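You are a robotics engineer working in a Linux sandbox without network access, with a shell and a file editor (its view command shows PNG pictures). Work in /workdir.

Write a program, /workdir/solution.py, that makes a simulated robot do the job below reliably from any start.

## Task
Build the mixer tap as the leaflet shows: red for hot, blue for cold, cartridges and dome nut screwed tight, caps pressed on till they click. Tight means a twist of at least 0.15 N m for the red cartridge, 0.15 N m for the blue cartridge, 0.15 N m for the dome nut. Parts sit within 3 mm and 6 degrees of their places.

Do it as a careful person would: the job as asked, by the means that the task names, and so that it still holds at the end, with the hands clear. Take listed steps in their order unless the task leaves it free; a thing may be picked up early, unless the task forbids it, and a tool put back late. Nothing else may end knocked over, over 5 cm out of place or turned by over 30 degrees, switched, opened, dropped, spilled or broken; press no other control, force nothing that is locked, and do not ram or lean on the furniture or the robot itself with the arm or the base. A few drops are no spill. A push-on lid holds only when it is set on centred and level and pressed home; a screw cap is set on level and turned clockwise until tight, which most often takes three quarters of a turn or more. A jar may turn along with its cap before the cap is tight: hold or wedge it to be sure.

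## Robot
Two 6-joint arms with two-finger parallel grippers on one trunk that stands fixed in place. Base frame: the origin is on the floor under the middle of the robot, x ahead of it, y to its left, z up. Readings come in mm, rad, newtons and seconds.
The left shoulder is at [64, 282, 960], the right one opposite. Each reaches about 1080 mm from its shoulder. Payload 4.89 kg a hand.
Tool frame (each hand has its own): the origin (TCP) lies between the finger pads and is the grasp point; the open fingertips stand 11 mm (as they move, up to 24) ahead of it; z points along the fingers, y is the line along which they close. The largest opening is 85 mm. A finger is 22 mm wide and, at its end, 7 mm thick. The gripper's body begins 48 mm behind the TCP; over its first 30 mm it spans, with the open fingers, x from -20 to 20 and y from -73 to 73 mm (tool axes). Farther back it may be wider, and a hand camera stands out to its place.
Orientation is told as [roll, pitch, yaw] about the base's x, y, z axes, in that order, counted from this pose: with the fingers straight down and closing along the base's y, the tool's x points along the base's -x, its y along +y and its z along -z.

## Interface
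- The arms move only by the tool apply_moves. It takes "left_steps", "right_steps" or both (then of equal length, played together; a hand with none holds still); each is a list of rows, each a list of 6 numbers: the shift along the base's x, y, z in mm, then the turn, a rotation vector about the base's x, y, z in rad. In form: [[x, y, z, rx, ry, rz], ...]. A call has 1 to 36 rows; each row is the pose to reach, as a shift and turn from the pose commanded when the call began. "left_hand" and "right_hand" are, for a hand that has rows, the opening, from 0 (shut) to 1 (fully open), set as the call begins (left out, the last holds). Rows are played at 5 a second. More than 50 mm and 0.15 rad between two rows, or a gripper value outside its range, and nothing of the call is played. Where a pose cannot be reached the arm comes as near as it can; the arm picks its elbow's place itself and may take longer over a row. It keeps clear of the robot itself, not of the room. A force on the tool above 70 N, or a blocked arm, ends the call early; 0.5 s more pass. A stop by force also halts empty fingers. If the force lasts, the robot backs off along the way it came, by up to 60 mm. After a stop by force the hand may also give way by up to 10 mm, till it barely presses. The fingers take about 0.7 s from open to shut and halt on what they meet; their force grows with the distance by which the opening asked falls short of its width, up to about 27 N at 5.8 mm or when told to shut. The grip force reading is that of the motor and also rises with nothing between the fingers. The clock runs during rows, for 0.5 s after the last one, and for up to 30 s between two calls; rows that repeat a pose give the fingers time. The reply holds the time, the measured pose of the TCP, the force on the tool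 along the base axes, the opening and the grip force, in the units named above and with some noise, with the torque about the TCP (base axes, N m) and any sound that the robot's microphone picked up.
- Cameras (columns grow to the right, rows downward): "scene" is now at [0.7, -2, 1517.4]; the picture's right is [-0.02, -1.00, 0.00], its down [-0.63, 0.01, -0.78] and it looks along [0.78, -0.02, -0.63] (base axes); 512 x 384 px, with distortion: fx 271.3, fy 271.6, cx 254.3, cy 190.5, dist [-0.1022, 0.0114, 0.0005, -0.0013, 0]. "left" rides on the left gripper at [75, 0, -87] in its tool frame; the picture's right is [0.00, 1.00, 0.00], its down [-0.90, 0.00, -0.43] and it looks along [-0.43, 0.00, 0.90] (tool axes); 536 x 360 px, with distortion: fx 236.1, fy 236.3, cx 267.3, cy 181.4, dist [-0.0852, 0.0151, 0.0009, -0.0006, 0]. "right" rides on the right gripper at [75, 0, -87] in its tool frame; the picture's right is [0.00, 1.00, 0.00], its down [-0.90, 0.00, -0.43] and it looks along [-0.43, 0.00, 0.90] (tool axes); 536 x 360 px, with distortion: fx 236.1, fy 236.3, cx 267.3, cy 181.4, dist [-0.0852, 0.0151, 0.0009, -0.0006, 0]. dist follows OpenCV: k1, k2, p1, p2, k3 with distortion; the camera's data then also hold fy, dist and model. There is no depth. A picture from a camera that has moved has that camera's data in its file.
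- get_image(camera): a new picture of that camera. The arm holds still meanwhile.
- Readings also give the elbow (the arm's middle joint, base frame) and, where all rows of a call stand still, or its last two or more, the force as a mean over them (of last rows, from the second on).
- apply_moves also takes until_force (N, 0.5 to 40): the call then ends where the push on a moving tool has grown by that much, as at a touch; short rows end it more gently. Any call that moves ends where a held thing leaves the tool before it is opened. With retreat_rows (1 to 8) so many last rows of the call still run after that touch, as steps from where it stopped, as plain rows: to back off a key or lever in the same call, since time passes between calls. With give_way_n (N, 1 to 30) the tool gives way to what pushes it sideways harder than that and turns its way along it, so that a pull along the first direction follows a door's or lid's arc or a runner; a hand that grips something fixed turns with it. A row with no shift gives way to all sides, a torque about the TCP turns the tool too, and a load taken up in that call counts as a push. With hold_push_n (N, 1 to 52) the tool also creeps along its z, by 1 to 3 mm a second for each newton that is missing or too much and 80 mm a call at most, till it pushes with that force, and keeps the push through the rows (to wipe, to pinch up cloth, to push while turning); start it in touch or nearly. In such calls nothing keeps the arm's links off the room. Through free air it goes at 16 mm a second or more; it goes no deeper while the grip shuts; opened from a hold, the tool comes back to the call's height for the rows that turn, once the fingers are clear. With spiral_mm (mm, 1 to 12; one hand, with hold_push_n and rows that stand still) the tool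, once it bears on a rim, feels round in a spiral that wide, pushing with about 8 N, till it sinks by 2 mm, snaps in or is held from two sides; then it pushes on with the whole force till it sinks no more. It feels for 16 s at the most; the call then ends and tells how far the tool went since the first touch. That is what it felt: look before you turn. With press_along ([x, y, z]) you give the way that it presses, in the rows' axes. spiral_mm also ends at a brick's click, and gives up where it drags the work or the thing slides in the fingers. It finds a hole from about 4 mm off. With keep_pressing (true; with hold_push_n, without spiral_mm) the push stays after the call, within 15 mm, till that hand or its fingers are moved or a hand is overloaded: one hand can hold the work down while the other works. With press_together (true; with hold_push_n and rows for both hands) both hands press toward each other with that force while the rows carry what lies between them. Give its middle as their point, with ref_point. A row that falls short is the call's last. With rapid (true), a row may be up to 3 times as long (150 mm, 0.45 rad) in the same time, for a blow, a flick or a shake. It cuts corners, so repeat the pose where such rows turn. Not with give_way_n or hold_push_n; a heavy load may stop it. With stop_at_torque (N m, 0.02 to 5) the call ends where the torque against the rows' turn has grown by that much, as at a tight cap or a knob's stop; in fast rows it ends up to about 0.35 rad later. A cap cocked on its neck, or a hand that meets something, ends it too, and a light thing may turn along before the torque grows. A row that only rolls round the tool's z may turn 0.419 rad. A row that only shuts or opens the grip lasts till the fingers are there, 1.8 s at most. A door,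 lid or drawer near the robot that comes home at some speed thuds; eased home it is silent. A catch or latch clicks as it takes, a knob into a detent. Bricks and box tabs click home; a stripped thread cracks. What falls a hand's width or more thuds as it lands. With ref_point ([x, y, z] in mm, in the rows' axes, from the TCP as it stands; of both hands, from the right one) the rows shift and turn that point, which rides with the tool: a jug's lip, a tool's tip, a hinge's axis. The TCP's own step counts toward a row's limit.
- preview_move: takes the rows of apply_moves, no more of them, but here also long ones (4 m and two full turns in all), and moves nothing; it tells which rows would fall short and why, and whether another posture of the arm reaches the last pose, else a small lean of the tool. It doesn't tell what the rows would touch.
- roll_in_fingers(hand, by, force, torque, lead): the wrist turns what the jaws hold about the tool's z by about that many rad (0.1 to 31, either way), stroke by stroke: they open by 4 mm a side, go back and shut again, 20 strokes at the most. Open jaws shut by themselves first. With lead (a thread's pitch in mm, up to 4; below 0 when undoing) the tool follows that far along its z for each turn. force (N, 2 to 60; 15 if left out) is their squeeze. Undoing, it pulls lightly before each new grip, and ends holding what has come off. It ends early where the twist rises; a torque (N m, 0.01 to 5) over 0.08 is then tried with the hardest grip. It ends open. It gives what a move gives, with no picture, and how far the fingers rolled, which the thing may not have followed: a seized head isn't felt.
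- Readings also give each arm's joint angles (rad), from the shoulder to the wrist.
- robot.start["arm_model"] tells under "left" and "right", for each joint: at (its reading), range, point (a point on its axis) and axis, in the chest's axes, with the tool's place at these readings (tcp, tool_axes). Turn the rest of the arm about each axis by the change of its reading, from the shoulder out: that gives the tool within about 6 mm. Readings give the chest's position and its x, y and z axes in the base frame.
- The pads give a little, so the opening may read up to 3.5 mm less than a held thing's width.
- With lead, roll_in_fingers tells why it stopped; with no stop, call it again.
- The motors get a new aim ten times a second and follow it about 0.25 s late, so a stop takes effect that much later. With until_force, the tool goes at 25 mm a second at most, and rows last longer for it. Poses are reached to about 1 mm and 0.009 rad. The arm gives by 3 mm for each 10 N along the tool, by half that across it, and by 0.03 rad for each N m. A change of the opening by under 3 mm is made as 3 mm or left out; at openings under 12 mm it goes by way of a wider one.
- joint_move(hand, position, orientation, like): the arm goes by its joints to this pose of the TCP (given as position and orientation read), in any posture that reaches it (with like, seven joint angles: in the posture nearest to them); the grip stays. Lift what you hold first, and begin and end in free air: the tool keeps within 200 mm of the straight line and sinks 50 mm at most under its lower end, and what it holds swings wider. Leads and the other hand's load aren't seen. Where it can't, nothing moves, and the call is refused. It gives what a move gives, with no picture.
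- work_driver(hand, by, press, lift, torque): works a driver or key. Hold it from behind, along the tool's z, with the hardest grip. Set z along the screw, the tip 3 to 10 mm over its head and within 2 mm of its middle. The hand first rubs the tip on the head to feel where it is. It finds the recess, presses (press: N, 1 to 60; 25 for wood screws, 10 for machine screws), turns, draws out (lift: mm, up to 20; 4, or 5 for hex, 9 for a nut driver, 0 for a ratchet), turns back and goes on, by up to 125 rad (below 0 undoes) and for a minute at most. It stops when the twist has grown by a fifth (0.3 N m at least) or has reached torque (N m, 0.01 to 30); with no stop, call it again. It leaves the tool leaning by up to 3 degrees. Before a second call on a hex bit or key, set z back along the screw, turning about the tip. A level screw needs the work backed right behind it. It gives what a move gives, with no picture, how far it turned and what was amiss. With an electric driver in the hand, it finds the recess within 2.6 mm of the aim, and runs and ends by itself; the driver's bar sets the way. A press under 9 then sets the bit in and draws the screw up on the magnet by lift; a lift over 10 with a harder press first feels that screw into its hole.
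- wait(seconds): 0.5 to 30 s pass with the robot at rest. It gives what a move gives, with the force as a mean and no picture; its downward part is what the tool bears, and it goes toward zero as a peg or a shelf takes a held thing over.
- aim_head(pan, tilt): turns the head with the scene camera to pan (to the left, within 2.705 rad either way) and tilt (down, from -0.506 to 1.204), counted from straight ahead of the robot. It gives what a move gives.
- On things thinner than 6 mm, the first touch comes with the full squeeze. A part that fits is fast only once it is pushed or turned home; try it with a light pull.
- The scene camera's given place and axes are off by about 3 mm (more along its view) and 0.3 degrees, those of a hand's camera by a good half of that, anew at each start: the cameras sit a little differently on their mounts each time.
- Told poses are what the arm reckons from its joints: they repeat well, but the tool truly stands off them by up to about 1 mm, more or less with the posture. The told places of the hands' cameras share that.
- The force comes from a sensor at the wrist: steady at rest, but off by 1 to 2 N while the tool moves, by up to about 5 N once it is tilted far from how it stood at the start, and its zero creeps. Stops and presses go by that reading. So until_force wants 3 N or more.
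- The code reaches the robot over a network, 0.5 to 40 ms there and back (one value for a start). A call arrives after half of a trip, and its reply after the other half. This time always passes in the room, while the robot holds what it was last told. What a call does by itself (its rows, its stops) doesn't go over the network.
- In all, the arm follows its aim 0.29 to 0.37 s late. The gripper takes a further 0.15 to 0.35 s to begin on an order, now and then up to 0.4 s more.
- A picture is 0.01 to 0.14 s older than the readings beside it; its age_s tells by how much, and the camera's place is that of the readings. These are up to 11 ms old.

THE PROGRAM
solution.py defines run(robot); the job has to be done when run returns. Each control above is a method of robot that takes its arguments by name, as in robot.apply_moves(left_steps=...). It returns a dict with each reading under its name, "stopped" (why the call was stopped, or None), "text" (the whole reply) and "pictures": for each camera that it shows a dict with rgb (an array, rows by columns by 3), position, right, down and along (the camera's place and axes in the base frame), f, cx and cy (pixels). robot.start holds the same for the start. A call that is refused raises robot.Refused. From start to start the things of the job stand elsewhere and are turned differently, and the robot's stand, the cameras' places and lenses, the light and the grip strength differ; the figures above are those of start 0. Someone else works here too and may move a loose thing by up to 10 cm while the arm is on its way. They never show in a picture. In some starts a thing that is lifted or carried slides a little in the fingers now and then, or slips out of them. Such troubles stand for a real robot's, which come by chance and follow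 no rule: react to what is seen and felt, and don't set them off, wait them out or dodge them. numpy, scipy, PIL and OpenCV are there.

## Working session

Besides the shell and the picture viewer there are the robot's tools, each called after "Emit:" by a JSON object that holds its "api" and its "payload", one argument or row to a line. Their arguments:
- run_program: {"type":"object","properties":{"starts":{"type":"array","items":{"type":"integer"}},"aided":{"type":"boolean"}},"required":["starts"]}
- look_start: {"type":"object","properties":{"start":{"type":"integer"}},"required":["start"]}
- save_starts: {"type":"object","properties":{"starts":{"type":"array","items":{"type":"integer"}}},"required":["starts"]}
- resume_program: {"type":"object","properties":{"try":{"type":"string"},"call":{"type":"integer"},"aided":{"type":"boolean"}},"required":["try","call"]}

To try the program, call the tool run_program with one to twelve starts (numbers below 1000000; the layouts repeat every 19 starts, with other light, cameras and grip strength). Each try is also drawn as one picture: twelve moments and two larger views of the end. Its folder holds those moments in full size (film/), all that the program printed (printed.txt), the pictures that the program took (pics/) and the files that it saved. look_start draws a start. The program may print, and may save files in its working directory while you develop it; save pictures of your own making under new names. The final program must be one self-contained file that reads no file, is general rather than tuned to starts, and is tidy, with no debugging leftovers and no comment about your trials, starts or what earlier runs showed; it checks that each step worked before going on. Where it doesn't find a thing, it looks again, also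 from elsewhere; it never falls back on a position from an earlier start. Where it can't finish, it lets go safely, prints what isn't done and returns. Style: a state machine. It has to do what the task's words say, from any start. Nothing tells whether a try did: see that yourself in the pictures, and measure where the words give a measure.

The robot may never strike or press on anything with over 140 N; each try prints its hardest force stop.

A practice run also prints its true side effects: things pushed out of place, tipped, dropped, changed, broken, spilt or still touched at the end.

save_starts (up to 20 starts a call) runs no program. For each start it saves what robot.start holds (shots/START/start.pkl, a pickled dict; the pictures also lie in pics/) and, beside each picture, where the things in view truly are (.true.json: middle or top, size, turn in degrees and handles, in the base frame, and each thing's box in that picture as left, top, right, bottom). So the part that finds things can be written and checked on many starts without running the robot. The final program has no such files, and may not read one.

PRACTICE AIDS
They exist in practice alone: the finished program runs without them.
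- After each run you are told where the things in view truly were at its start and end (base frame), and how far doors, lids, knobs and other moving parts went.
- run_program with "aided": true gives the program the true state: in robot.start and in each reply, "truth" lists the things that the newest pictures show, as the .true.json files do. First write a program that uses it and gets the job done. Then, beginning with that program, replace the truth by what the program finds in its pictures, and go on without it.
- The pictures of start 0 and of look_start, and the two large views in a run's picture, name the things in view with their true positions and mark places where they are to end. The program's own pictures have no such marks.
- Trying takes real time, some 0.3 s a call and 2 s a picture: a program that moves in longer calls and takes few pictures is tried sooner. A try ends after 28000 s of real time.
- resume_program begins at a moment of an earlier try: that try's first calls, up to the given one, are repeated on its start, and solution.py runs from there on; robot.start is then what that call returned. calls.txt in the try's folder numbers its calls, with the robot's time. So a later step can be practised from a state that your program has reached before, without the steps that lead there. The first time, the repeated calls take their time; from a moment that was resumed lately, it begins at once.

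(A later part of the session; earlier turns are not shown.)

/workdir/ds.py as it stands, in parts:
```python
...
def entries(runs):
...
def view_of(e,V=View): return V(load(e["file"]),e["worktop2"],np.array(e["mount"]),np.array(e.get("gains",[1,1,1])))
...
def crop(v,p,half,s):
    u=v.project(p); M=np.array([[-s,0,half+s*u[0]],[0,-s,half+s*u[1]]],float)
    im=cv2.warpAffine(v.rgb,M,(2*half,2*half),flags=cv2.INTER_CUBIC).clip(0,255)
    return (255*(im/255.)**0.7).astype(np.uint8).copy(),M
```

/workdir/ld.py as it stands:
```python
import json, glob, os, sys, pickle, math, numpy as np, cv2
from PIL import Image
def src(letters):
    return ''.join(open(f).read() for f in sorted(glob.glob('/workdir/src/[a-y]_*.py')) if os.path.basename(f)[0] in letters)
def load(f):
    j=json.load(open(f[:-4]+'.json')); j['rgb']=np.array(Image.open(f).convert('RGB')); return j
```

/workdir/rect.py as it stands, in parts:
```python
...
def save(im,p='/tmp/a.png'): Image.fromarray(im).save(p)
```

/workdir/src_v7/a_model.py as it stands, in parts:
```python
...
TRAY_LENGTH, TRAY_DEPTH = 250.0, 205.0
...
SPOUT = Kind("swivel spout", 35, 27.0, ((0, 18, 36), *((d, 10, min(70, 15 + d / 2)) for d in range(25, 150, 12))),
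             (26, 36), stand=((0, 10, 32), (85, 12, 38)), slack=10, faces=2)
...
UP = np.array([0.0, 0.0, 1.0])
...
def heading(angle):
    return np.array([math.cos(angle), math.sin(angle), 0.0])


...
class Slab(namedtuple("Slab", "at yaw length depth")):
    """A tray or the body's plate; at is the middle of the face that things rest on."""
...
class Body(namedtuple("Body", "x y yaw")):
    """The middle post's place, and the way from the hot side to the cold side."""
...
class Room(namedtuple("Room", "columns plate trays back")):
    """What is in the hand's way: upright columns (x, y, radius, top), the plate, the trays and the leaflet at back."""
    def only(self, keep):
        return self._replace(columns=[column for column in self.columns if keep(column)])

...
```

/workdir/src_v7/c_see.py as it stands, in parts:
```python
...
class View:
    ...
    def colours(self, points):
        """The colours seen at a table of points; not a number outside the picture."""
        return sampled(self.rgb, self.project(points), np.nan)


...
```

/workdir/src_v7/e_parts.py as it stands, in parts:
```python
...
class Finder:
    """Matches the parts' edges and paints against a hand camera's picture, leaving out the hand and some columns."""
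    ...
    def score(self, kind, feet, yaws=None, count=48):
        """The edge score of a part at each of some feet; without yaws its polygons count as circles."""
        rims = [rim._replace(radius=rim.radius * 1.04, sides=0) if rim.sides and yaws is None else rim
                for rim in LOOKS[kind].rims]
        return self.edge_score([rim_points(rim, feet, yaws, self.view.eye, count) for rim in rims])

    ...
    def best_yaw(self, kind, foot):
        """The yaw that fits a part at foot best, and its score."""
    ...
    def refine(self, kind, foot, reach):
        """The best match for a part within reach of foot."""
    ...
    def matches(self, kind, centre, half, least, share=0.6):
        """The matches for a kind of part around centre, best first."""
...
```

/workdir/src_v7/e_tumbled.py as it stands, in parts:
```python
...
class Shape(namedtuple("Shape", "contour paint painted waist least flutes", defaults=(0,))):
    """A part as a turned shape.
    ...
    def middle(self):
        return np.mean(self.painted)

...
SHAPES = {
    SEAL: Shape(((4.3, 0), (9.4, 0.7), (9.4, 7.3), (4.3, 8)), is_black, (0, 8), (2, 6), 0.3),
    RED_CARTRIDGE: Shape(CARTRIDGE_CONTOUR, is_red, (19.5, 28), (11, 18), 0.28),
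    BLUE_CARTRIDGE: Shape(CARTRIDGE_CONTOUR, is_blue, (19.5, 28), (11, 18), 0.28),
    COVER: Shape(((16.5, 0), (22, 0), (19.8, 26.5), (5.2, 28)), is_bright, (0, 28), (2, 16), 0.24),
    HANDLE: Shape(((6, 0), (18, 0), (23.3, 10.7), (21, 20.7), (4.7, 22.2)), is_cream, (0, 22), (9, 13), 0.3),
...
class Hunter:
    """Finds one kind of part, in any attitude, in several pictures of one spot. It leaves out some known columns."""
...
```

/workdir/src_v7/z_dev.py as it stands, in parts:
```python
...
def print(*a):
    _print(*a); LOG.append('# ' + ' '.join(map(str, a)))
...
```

```bash
cd /workdir; export OMP_NUM_THREADS=1; python - <<'E'
import glob
from PIL import Image
ims=[]
for s in (106,107,108,115):
    f=sorted(glob.glob(f'runs/035_start{s}/pics/*.png'))[-1]; print(f)
    im=Image.open(f).convert('RGB'); ims.append(im.resize((im.width*3//2,im.height*3//2),Image.LANCZOS))
W,H=ims[0].size
o=Image.new('RGB',(2*W,2*H))
for i,im in enumerate(ims): o.paste(im,((i%2)*W,(i//2)*H))
o.save('/tmp/last4.png')
E
cat pj.py ds.py | head -60
```

```text
runs/035_start106/pics/561_right.png
runs/035_start107/pics/566_right.png
runs/035_start108/pics/607_right.png
runs/035_start115/pics/640_right.png
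# helper: list pictures of a run in order with their pics.json entry
from ld import *
import numpy as np
def pics(run):
    d=f'/workdir/runs/{run}'
    J=json.load(open(d+'/pics.json'))
    files=sorted([f for f in os.listdir(d+'/pics') if f.endswith('.png') and not f.startswith('000_')],key=lambda f:int(f.split('_')[0]))
    out=[]; k=0
    for f in files:
        c=json.load(open(d+'/pics/'+f[:-4]+'.json'))
        for i in range(k,len(J)):
            e=J[str(i)]
            if e['camera'] in f and (e['camera']=='scene' or np.linalg.norm(np.array(e['at'])+[0,0,e['worktop']]+np.array(e['axes'])@[75,0,-87]-c['position'])<6):
                e['file']=d+'/pics/'+f; e['i']=i; e['run']=run; out.append(e); k=i+1; break
    return out
# data set of pictures with truth
from pj import *
exec(src('abcd'))
KINDS = {k.name: k for k in (SEAL, RED_CARTRIDGE, BLUE_CARTRIDGE, COVER, HANDLE, RED_CAP, BLUE_CAP, RING, SPOUT, NUT)}
def truth_parts(truth,KINDS=KINDS):
    out = []
    for t in truth or []:
        if t['name'] in KINDS:
            k = KINDS[t['name']]; y = math.radians(t.get('yaw', 0)); p = at_height(t['centre'], t['foot_top_z'][0] - 860)
            if k.name=='swivel spout': y -= math.pi / 2; p -= 66 * heading(y); p[2] += 1
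            if abs(p[2] - k.rest) < 2: p[2] = k.rest
            q=Part(k, p, y); q.tilt=t.get('tilt',0); out.append(q)
    return out
def entries(runs):
    out=[]
    for r in runs:
        P=[e for e in pics(r) if e['camera']!='scene']
        cal={}
        for e in P:
            if e['state']!='survey' or any(e['mount']): cal[e['camera']]=(e['mount'],e['worktop'])
        for e in P:
            if e['camera'] in cal: e['mount'],e['worktop2']=cal[e['camera']]; out.append(e)
    return out
def view_of(e,V=View): return V(load(e["file"]),e["worktop2"],np.array(e["mount"]),np.array(e.get("gains",[1,1,1])))
RUNS=sorted(r for r in os.listdir('/workdir/runs') if r[:3]>='013' and os.path.exists(f'/workdir/runs/{r}/pics.json'))
def crop(v,p,half,s):
    u=v.project(p); M=np.array([[-s,0,half+s*u[0]],[0,-s,half+s*u[1]]],float)
    im=cv2.warpAffine(v.rgb,M,(2*half,2*half),flags=cv2.INTER_CUBIC).clip(0,255)
    return (255*(im/255.)**0.7).astype(np.uint8).copy(),M
```

View /tmp/last4.png

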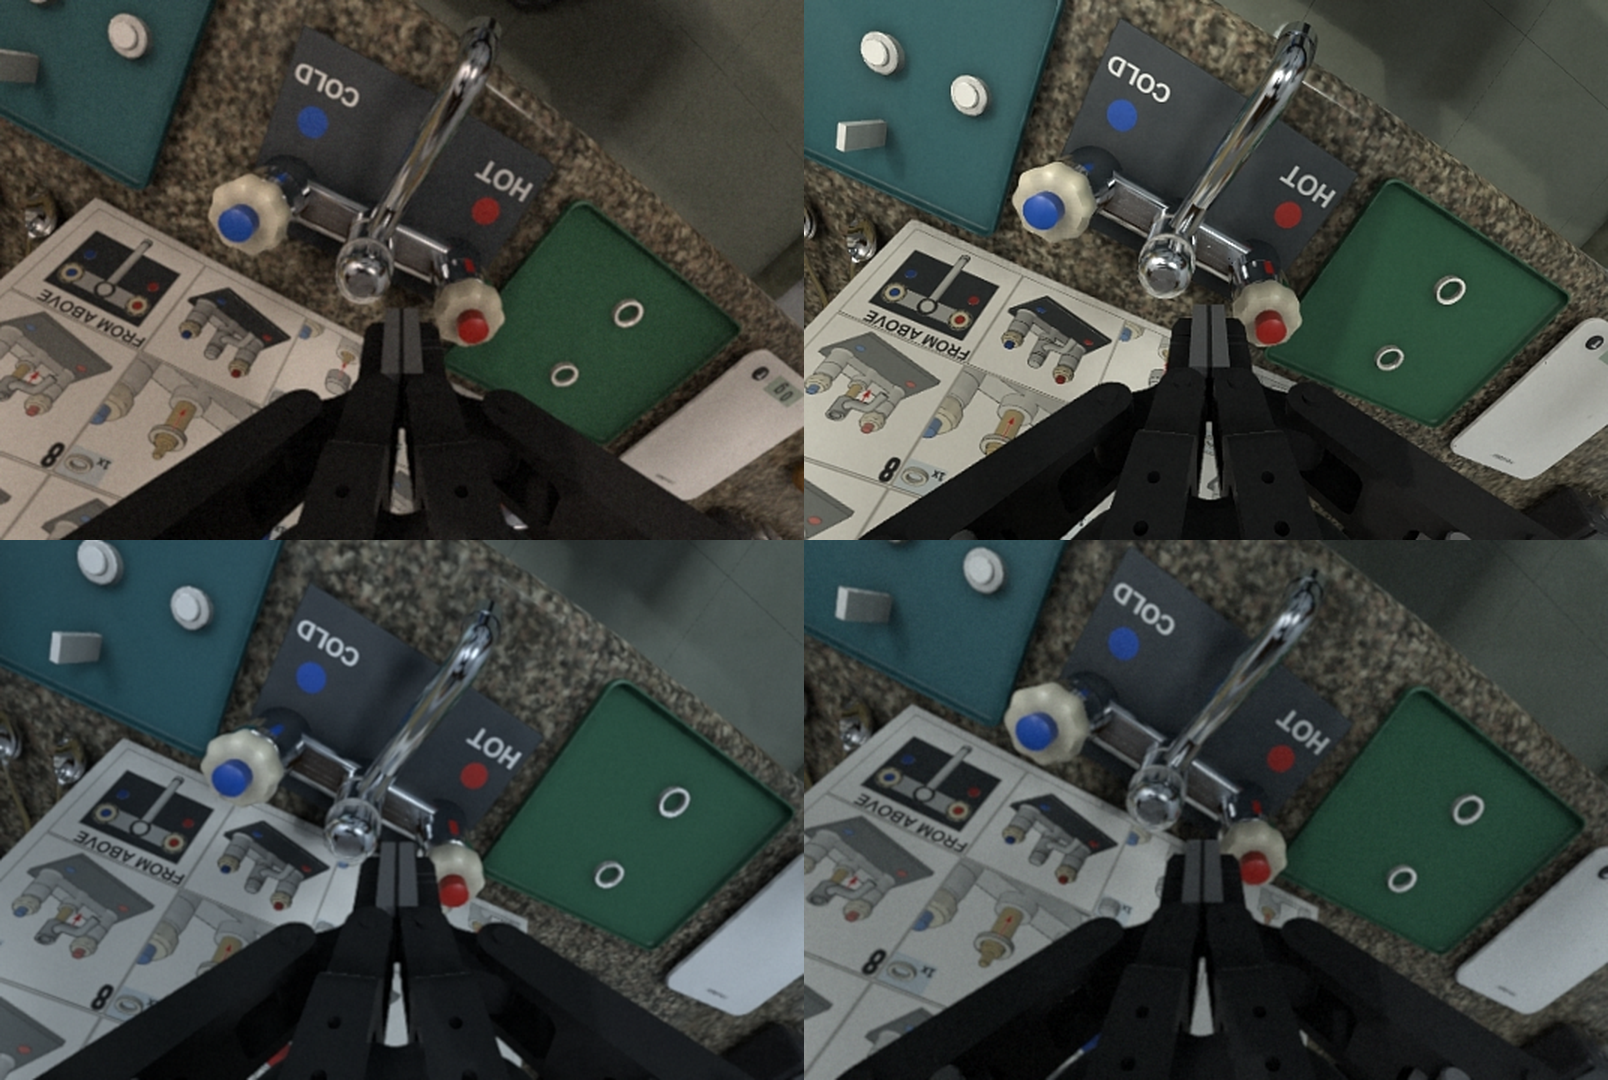

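```bash
cd /workdir; export OMP_NUM_THREADS=1; cat > t_sp0.py <<'E'
from ds import *
import sys
rows=[]
for s in sys.argv[1:]:
    r=f'036_start{s}'; d=json.load(open(f'runs/{r}/sum.json'))['drop']; t=d['t']; print(s,np.round(d['at']),t and {k:t[k] for k in t if k not in ('box','name')})
    if not t: continue
    E=[e for e in entries([r]) if e['state']=='inspect']
    c=np.array(t['centre'])-860*UP
    ims=[crop(view_of(e),c,160,1.3)[0][::-1,::-1] for e in E][:6]
    ims+= [np.zeros((320,320,3),np.uint8)]*(6-len(ims))
    rows.append(np.hstack(ims))
Image.fromarray(np.vstack(rows)).save('/tmp/sp.png')
E
python t_sp0.py 0 4 7 28 14
```

```text
0 [ 843. -405.   74.] {'centre': [847.0, -336.0, 909.0], 'size': [35.0, 167.0, 70.0], 'yaw': 180.0, 'tilt': 20, 'foot_top_z': [847.0, 971.0]}
4 [ 785. -483.   66.] {'centre': [787.0, -413.0, 909.0], 'size': [35.0, 167.0, 70.0], 'yaw': 178.0, 'tilt': 19, 'foot_top_z': [848.0, 970.0]}
7 [ 743. -516.  103.] {'centre': [741.0, -444.0, 906.0], 'size': [35.0, 167.0, 70.0], 'yaw': 178.0, 'tilt': 23, 'foot_top_z': [853.0, 959.0]}
28 [ 743. -322.   63.] {'centre': [744.0, -251.0, 909.0], 'size': [35.0, 167.0, 70.0], 'yaw': 179.0, 'tilt': 20, 'foot_top_z': [848.0, 971.0]}
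14 [ 844. -309.   59.] {'centre': [845.0, -243.0, 899.0], 'size': [35.0, 167.0, 70.0], 'yaw': 180.0, 'tilt': 0, 'foot_top_z': [863.0, 934.0]}
```

View /tmp/sp.png

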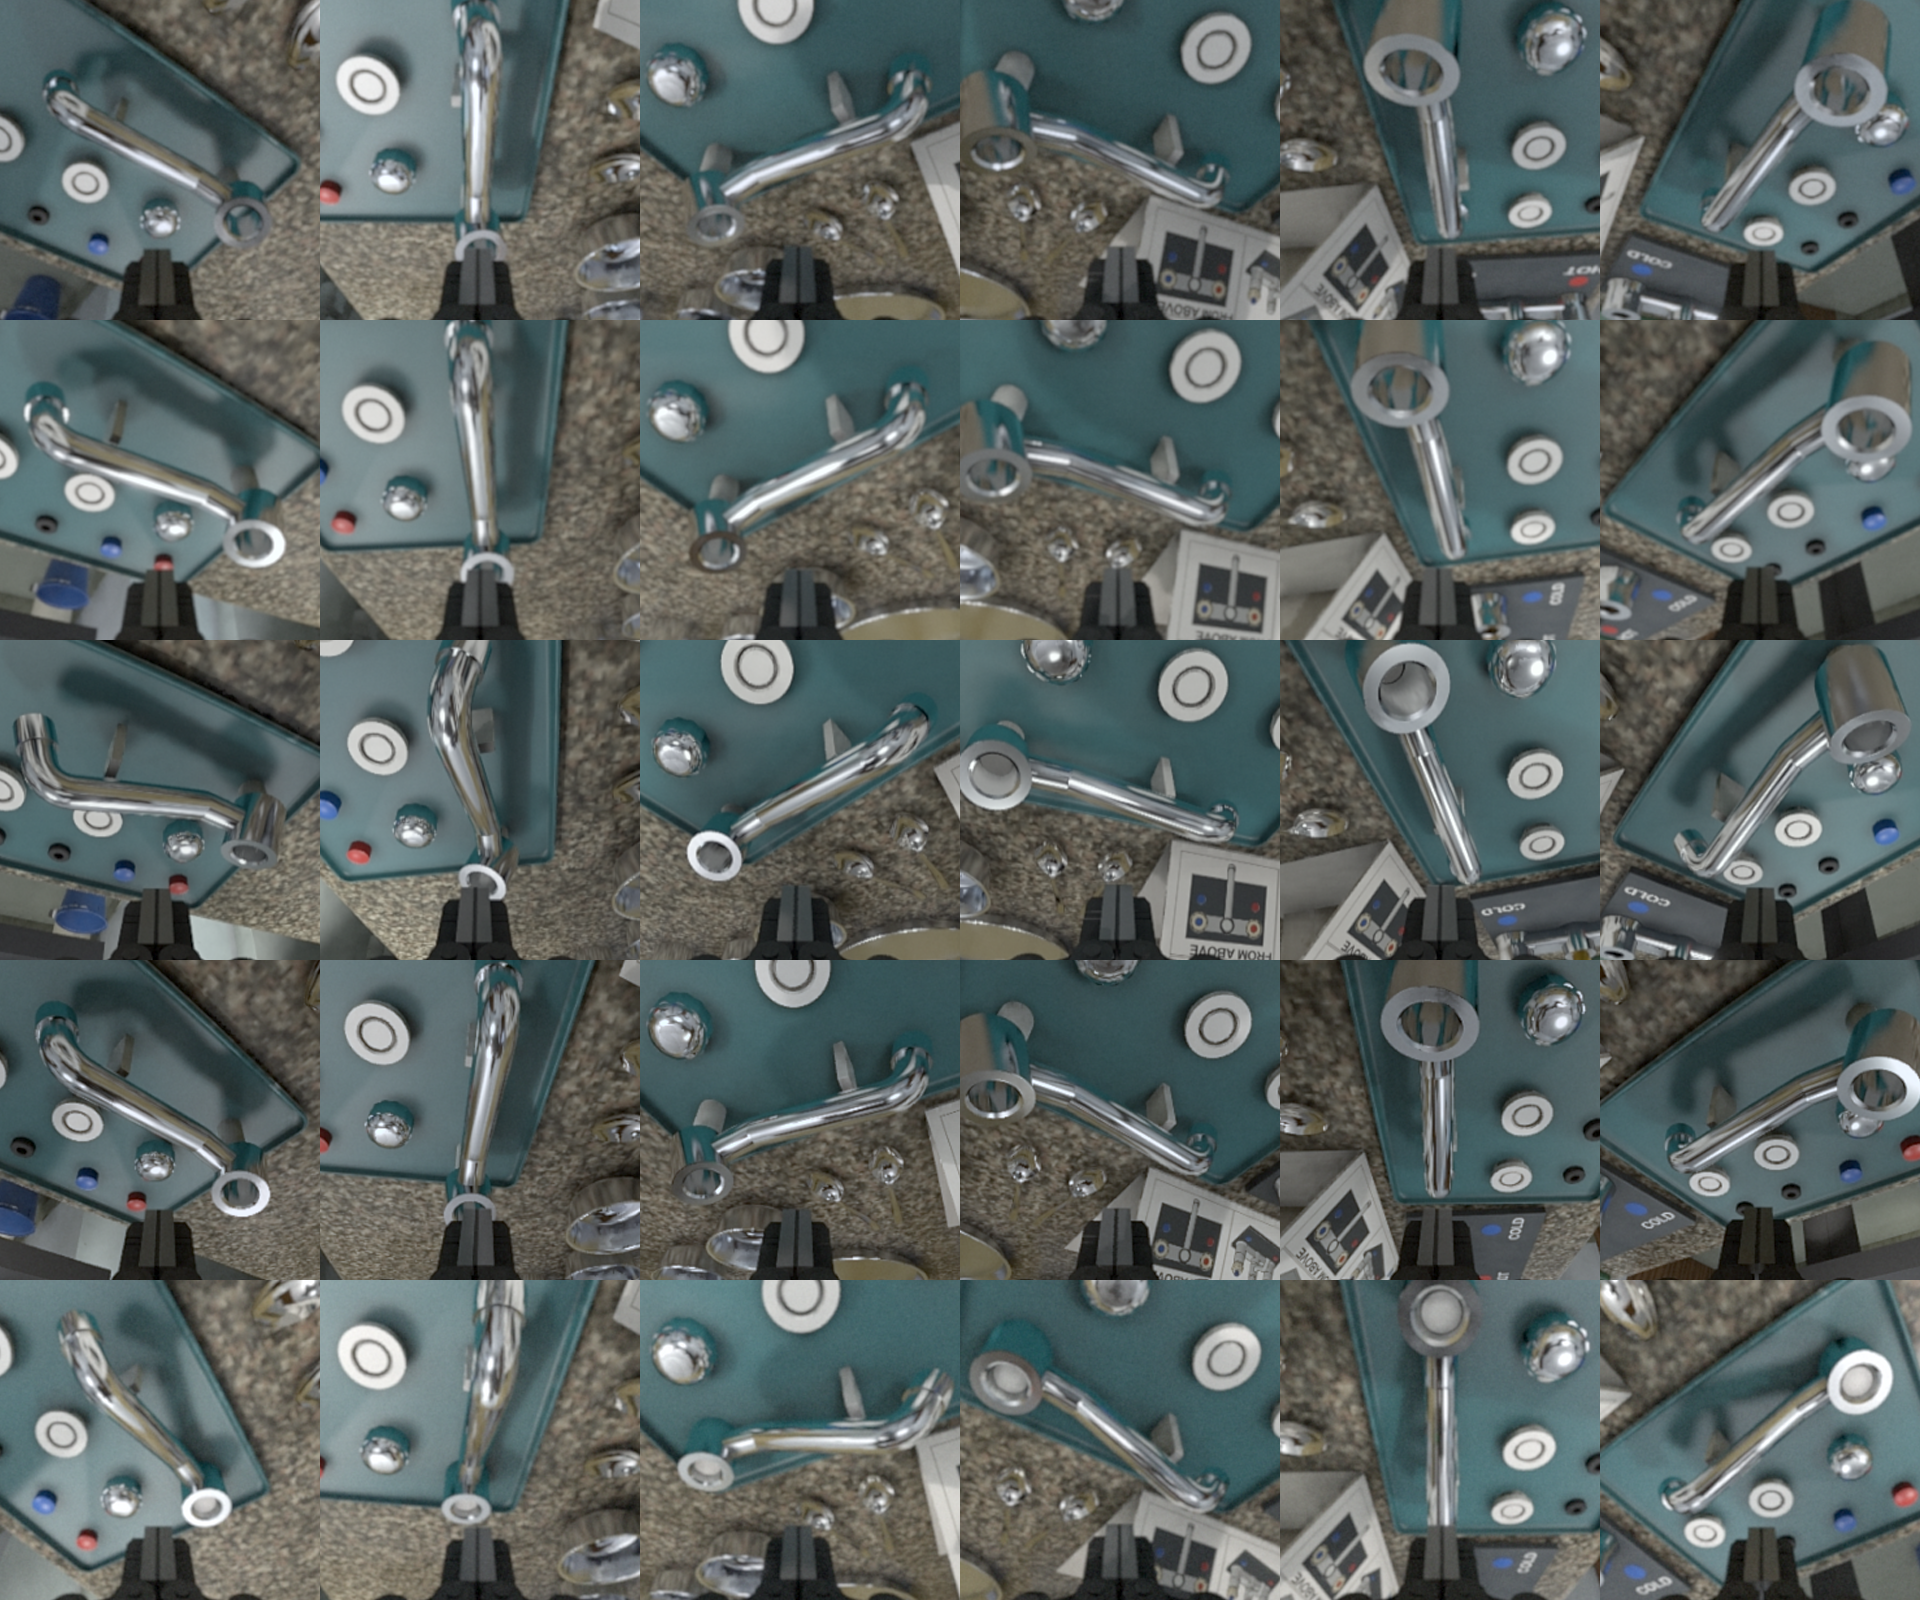

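```bash
cd /workdir; export OMP_NUM_THREADS=1; python t_sp0.py 1 2 3 5 13 15; python -c "
from PIL import Image
im=Image.open('/tmp/sp.png'); im.resize((im.width*5//6,im.height*5//6),Image.LANCZOS).save('/tmp/sp.png')"
```

```text
1 [ 752. -174.  120.] {'centre': [708.0, -126.0, 886.0], 'size': [35.0, 167.0, 70.0], 'yaw': -132.0, 'tilt': 20, 'foot_top_z': [827.0, 944.0]}
2 [ 730. -412.   88.] {'centre': [691.0, -341.0, 885.0], 'size': [35.0, 167.0, 70.0], 'yaw': 87.0, 'tilt': 90, 'foot_top_z': [863.0, 906.0]}
3 [ 750. -155.  120.] {'centre': [711.0, -99.0, 885.0], 'size': [35.0, 167.0, 70.0], 'yaw': 66.0, 'tilt': 110, 'foot_top_z': [852.0, 918.0]}
5 [ 777. -406.  120.] {'centre': [767.0, -330.0, 887.0], 'size': [35.0, 167.0, 70.0], 'yaw': -172.0, 'tilt': 13, 'foot_top_z': [834.0, 940.0]}
13 [ 809. -141.  120.] {'centre': [702.0, -157.0, 881.0], 'size': [35.0, 167.0, 70.0], 'yaw': -149.0, 'tilt': 60, 'foot_top_z': [831.0, 932.0]}
15 [ 790. -392.   97.] {'centre': [770.0, -330.0, 878.0], 'size': [35.0, 167.0, 70.0], 'yaw': -113.0, 'tilt': 90, 'foot_top_z': [857.0, 900.0]}
```

View /tmp/sp.png

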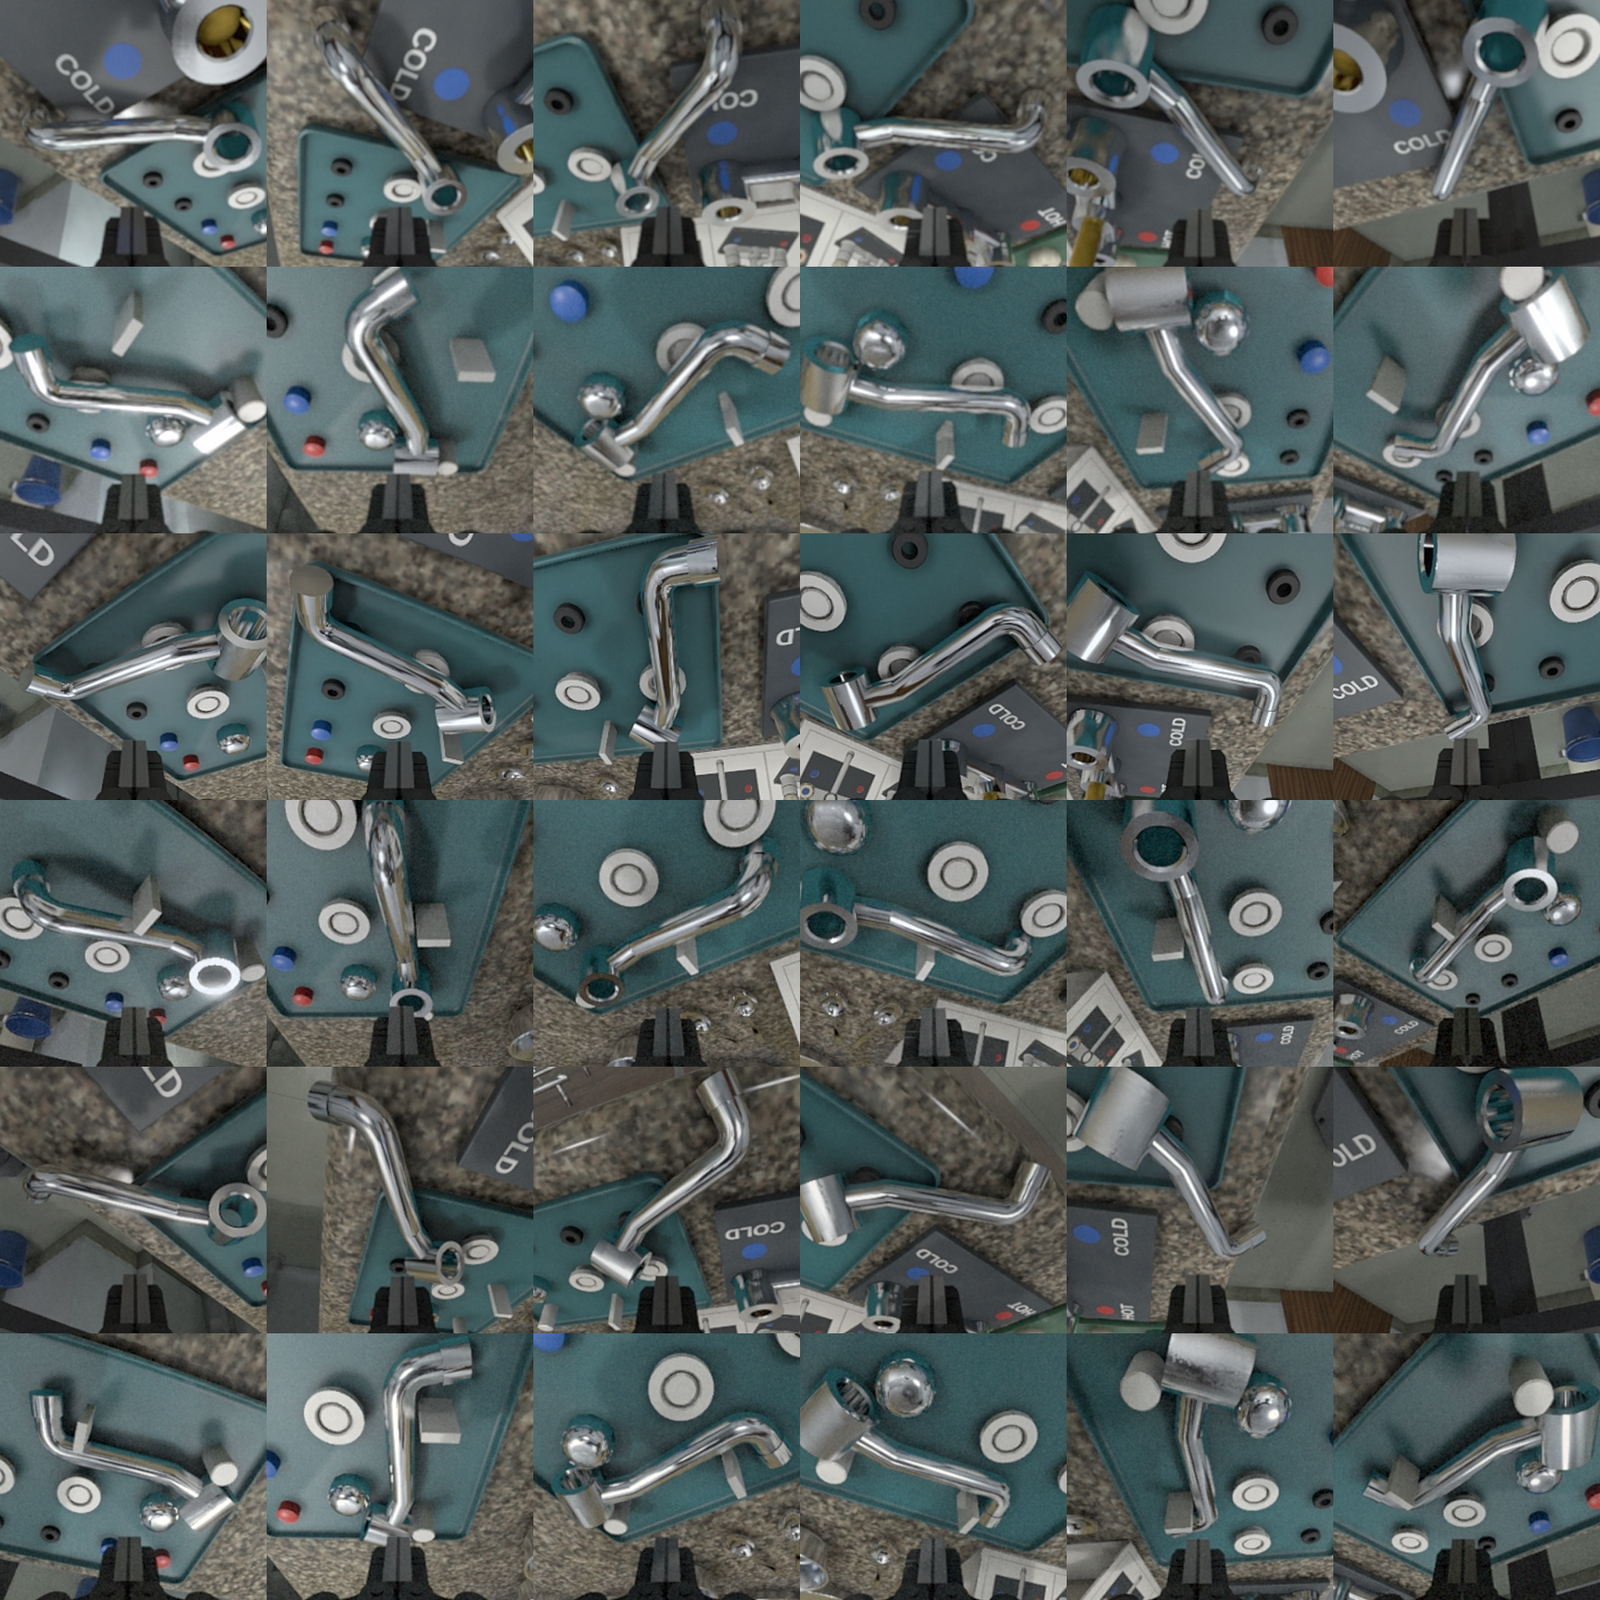

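```bash
cd /workdir; export OMP_NUM_THREADS=1 OPENBLAS_NUM_THREADS=1; cp -r src src_v8; cat > t_sp1.py <<'E'
from ds import *
import sys, time
exec(src('e'))
def case(r):
    d=json.load(open(f'runs/{r}/sum.json'))['drop']; E=entries([r])
    H=[e for e in E if e['state']=='hunt']; I=[e for e in E if e['state']=='inspect']
    e=H[0]; body=Body(*e['body']); trays=[Slab(np.array(t[:3]),t[3],TRAY_LENGTH,TRAY_DEPTH) for t in e['trays']]
    room=Room([tuple(c) for c in d['cols']],body.plate,trays,d['back'])
    return d,[view_of(e) for e in H],[view_of(e) for e in I],room
if __name__=='__main__':
  for paint in (is_bright,is_greyish):
    SHAPES[SPOUT]=Shape(((11.8,0),(17.6,0),(17.6,36),(11.8,36)),paint,(0,36),(28,34),0.22)
    for s in sys.argv[1:]:
        d,H,I,room=case(f'036_start{s}')
        room=room.only(lambda c: not (c[2]==10 and c[3]==36))
        t0=time.time()
        h=Hunter(SPOUT,H,room); at=np.array(d['at'])
        print(s,paint.__name__,np.array(d['t']['centre'])-860*UP,[ (round(f.score,2),f.middle.round().tolist(),f.axis.round(2).tolist()) for f in h.matches(at)][:3],round(time.time()-t0))
E
python t_sp1.py 0 4 7 28 14 > /tmp/a.txt & python t_sp1.py 1 2 3 5 13 15 > /tmp/b.txt; wait; cat /tmp/a.txt /tmp/b.txt | sed 's/np.float64//g'
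```

```text
0 is_bright [ 847. -336.   49.] [((0.28), [847.0, -401.0, 55.0], [0.11, 0.19, 0.98]), ((0.23), [836.0, -280.0, 22.0], [0.99, -0.05, -0.1])] 9
4 is_bright [ 787. -413.   49.] [((0.3), [782.0, -479.0, 57.0], [0.25, 0.23, 0.94]), ((0.22), [851.0, -420.0, 26.0], [0.99, -0.06, 0.08]), ((0.22), [732.0, -388.0, 34.0], [-0.25, 0.12, -0.96])] 8
7 is_bright [ 741. -444.   46.] [((0.35), [738.0, -511.0, 42.0], [0.3, -0.16, -0.94]), ((0.24), [688.0, -423.0, 34.0], [-0.3, 0.11, -0.95]), ((0.23), [572.0, -408.0, 19.0], [-0.84, 0.0, 0.54])] 8
28 is_bright [ 744. -251.   49.] [((0.22), [743.0, -320.0, 49.0], [-0.02, -0.19, -0.98]), ((0.21), [754.0, -198.0, 24.0], [-0.99, 0.01, 0.14]), ((0.21), [757.0, -223.0, 23.0], [0.99, -0.01, -0.12])] 8
14 is_bright [ 845. -243.   39.] [((0.36), [844.0, -309.0, 23.0], [0.01, 0.01, 1.0]), ((0.21), [675.0, -290.0, 25.0], [0.83, 0.01, -0.55])] 8
0 is_greyish [ 847. -336.   49.] [((0.25), [847.0, -401.0, 53.0], [0.07, 0.24, 0.97]), ((0.22), [825.0, -309.0, 25.0], [-0.99, 0.04, 0.1]), ((0.2), [825.0, -309.0, 23.0], [1.0, -0.02, -0.09])] 8
4 is_greyish [ 787. -413.   49.] [((0.29), [786.0, -480.0, 56.0], [-0.04, -0.3, -0.95]), ((0.23), [627.0, -388.0, 35.0], [0.83, -0.02, -0.55]), ((0.21), [732.0, -388.0, 34.0], [-0.26, 0.12, -0.96])] 9
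7 is_greyish [ 741. -444.   46.] [((0.35), [737.0, -511.0, 42.0], [0.27, -0.14, -0.95]), ((0.23), [688.0, -423.0, 34.0], [-0.3, 0.11, -0.95]), ((0.19), [803.0, -389.0, 28.0], [-1.0, -0.01, -0.02])] 8
28 is_greyish [ 744. -251.   49.] [((0.32), [743.0, -320.0, 56.0], [0.1, 0.33, 0.94]), ((0.26), [572.0, -262.0, 20.0], [-0.84, 0.01, 0.54])] 8
14 is_greyish [ 845. -243.   39.] [((0.35), [844.0, -309.0, 22.0], [0.01, 0.01, 1.0]), ((0.24), [675.0, -250.0, 24.0], [0.83, 0.0, -0.55]), ((0.2), [819.0, -212.0, 23.0], [1.0, 0.01, -0.02])] 8
1 is_bright [ 708. -126.   26.] [((0.4), [759.0, -170.0, 26.0], [-0.05, 0.33, 0.94]), ((0.27), [788.0, -61.0, 49.0], [-0.99, 0.11, 0.04]), ((0.27), [790.0, -42.0, 28.0], [-1.0, 0.1, -0.01])] 9
2 is_bright [ 691. -341.   25.] [((0.27), [704.0, -403.0, 23.0], [-1.0, 0.04, -0.05]), ((0.23), [690.0, -379.0, 25.0], [-1.0, 0.03, -0.07]), ((0.23), [690.0, -379.0, 25.0], [-1.0, 0.03, -0.07])] 8
3 is_bright [711. -99.  25.] [((0.36), [776.0, -124.0, 26.0], [0.54, 0.8, 0.27]), ((0.27), [729.0, -176.0, 33.0], [0.13, -0.05, -0.99]), ((0.27), [729.0, -176.0, 33.0], [0.14, -0.05, -0.99])] 9
5 is_bright [ 767. -330.   27.] [((0.46), [777.0, -397.0, 26.0], [0.0, -0.22, -0.98]), ((0.4), [777.0, -402.0, 26.0], [0.01, 0.45, 0.89]), ((0.26), [733.0, -339.0, 35.0], [0.27, -0.39, 0.88])] 8
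13 is_bright [ 702. -157.   21.] [((0.26), [686.0, -176.0, 22.0], [-0.79, -0.4, 0.47]), ((0.25), [783.0, -199.0, 33.0], [0.08, -0.1, -0.99]), ((0.25), [846.0, -70.0, 51.0], [-1.0, 0.08, 0.01])] 8
15 is_bright [ 770. -330.   18.] [((0.3), [760.0, -389.0, 22.0], [-0.91, 0.41, 0.03]), ((0.27), [789.0, -278.0, 20.0], [0.99, 0.08, 0.09]), ((0.27), [789.0, -278.0, 20.0], [0.99, 0.06, 0.09])] 9
1 is_greyish [ 708. -126.   26.] [((0.34), [758.0, -169.0, 25.0], [-0.02, 0.28, 0.96]), ((0.3), [756.0, -159.0, 33.0], [0.1, -0.26, 0.96]), ((0.25), [856.0, -246.0, 30.0], [-0.14, -0.99, -0.01])] 8
2 is_greyish [ 691. -341.   25.] [((0.28), [703.0, -398.0, 27.0], [-0.08, -0.88, 0.46]), ((0.25), [694.0, -385.0, 23.0], [0.98, 0.18, -0.12]), ((0.23), [571.0, -332.0, 33.0], [0.83, -0.03, -0.56])] 9
3 is_greyish [711. -99.  25.] [((0.37), [776.0, -123.0, 26.0], [0.53, 0.8, 0.27]), ((0.28), [760.0, -118.0, 28.0], [-0.76, 0.53, -0.37]), ((0.28), [620.0, -196.0, 34.0], [-0.99, 0.04, 0.15])] 8
5 is_greyish [ 767. -330.   27.] [((0.45), [777.0, -397.0, 26.0], [0.01, -0.22, -0.98]), ((0.45), [777.0, -397.0, 26.0], [0.0, -0.24, -0.97]), ((0.25), [732.0, -332.0, 34.0], [-0.21, 0.05, -0.98])] 8
13 is_greyish [ 702. -157.   21.] [((0.3), [746.0, -210.0, 26.0], [0.5, 0.73, 0.47]), ((0.3), [746.0, -210.0, 26.0], [0.5, 0.73, 0.46]), ((0.24), [899.0, -151.0, 30.0], [0.82, 0.0, 0.57])] 8
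15 is_greyish [ 770. -330.   18.] [((0.29), [762.0, -386.0, 31.0], [-0.39, -0.85, 0.35]), ((0.26), [785.0, -279.0, 24.0], [0.99, -0.01, -0.17]), ((0.25), [632.0, -320.0, 38.0], [0.84, -0.02, -0.54])] 7
```

```bash
cd /workdir; export OMP_NUM_THREADS=1 OPENBLAS_NUM_THREADS=1; cat > t_sp2.py <<'E'
from t_sp1 import *
d,H,I,room=case('036_start14')
foot=np.array([844.,-309,4]); 
F=[Finder(v,0) for v in I]
p=F[0].refine(SPOUT,foot,3); 
best=max(((np.mean([f.score(SPOUT,(foot+(dx,dy,0))[None])[0] for f in F]),dx,dy) for dx in np.arange(-1.5,1.6,.25) for dy in np.arange(-1.5,1.6,.25)))
foot=foot+(best[1],best[2],0); print(best,[np.degrees(f.best_yaw(SPOUT,foot)[0]) for f in F])
yaw=np.median([f.best_yaw(SPOUT,foot)[0] for f in F])
# rectified side views: sample the spout's plane
out=[]
for v in I:
    s=v.eye-foot
    if abs(s@heading(yaw+math.pi/2))<60: continue
    xs,zs=np.meshgrid(np.arange(-25,165,.2),np.arange(90,-15,-.2))
    P=foot+xs[...,None]*heading(yaw)+zs[...,None]*UP
    im=(255*(np.nan_to_num(v.colours(P)).clip(0,255)/255)**.7).astype(np.uint8).copy()
    for x in range(-20,165,10): cv2.line(im,(int((x+25)*5),0),(int((x+25)*5),12 if x%50 else 525),(255,255,0),1)
    for z in range(-10,90,10): cv2.line(im,(0,int((90-z)*5)),(12 if z%50 else 950,int((90-z)*5)),(255,255,0),1)
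    L=np.array([(17.6,14.5),(27,14.5),(110,58),(122,61.5),(133,58),(140,48),(140,30)])
    cv2.polylines(im,[np.int32(np.c_[(L[:,0]+25)*5,(90-L[:,1])*5])],False,(255,0,0),1)
    out.append(im)
out=out[:4]
Image.fromarray(np.vstack([np.hstack(out[:2]),np.hstack(out[2:4])])).save('/tmp/sp.png')
E
python t_sp2.py
```

```text
(np.float64(0.4855007634230863), np.float64(-0.5), np.float64(0.0)) [np.float64(90.0), np.float64(90.0), np.float64(91.0), np.float64(90.0), np.float64(89.0), np.float64(90.0)]Traceback (most recent call last):
  File "/workdir/t_sp2.py", line 23, in <module>
    Image.fromarray(np.vstack([np.hstack(out[:2]),np.hstack(out[2:4])])).save('/tmp/sp.png')
                    ~~~~~~~~~^^^^^^^^^^^^^^^^^^^^^^^^^^^^^^^^^^^^^^^^^^
    return _nx.concatenate(arrs, 0, dtype=dtype, casting=casting)
           ~~~~~~~~~~~~~~~^^^^^^^^^^^^^^^^^^^^^^^^^^^^^^^^^^^^^^^
ValueError: all the input array dimensions except for the concatenation axis must match exactly, but along dimension 1, the array at index 0 has size 1900 and the array at index 1 has size 950
```

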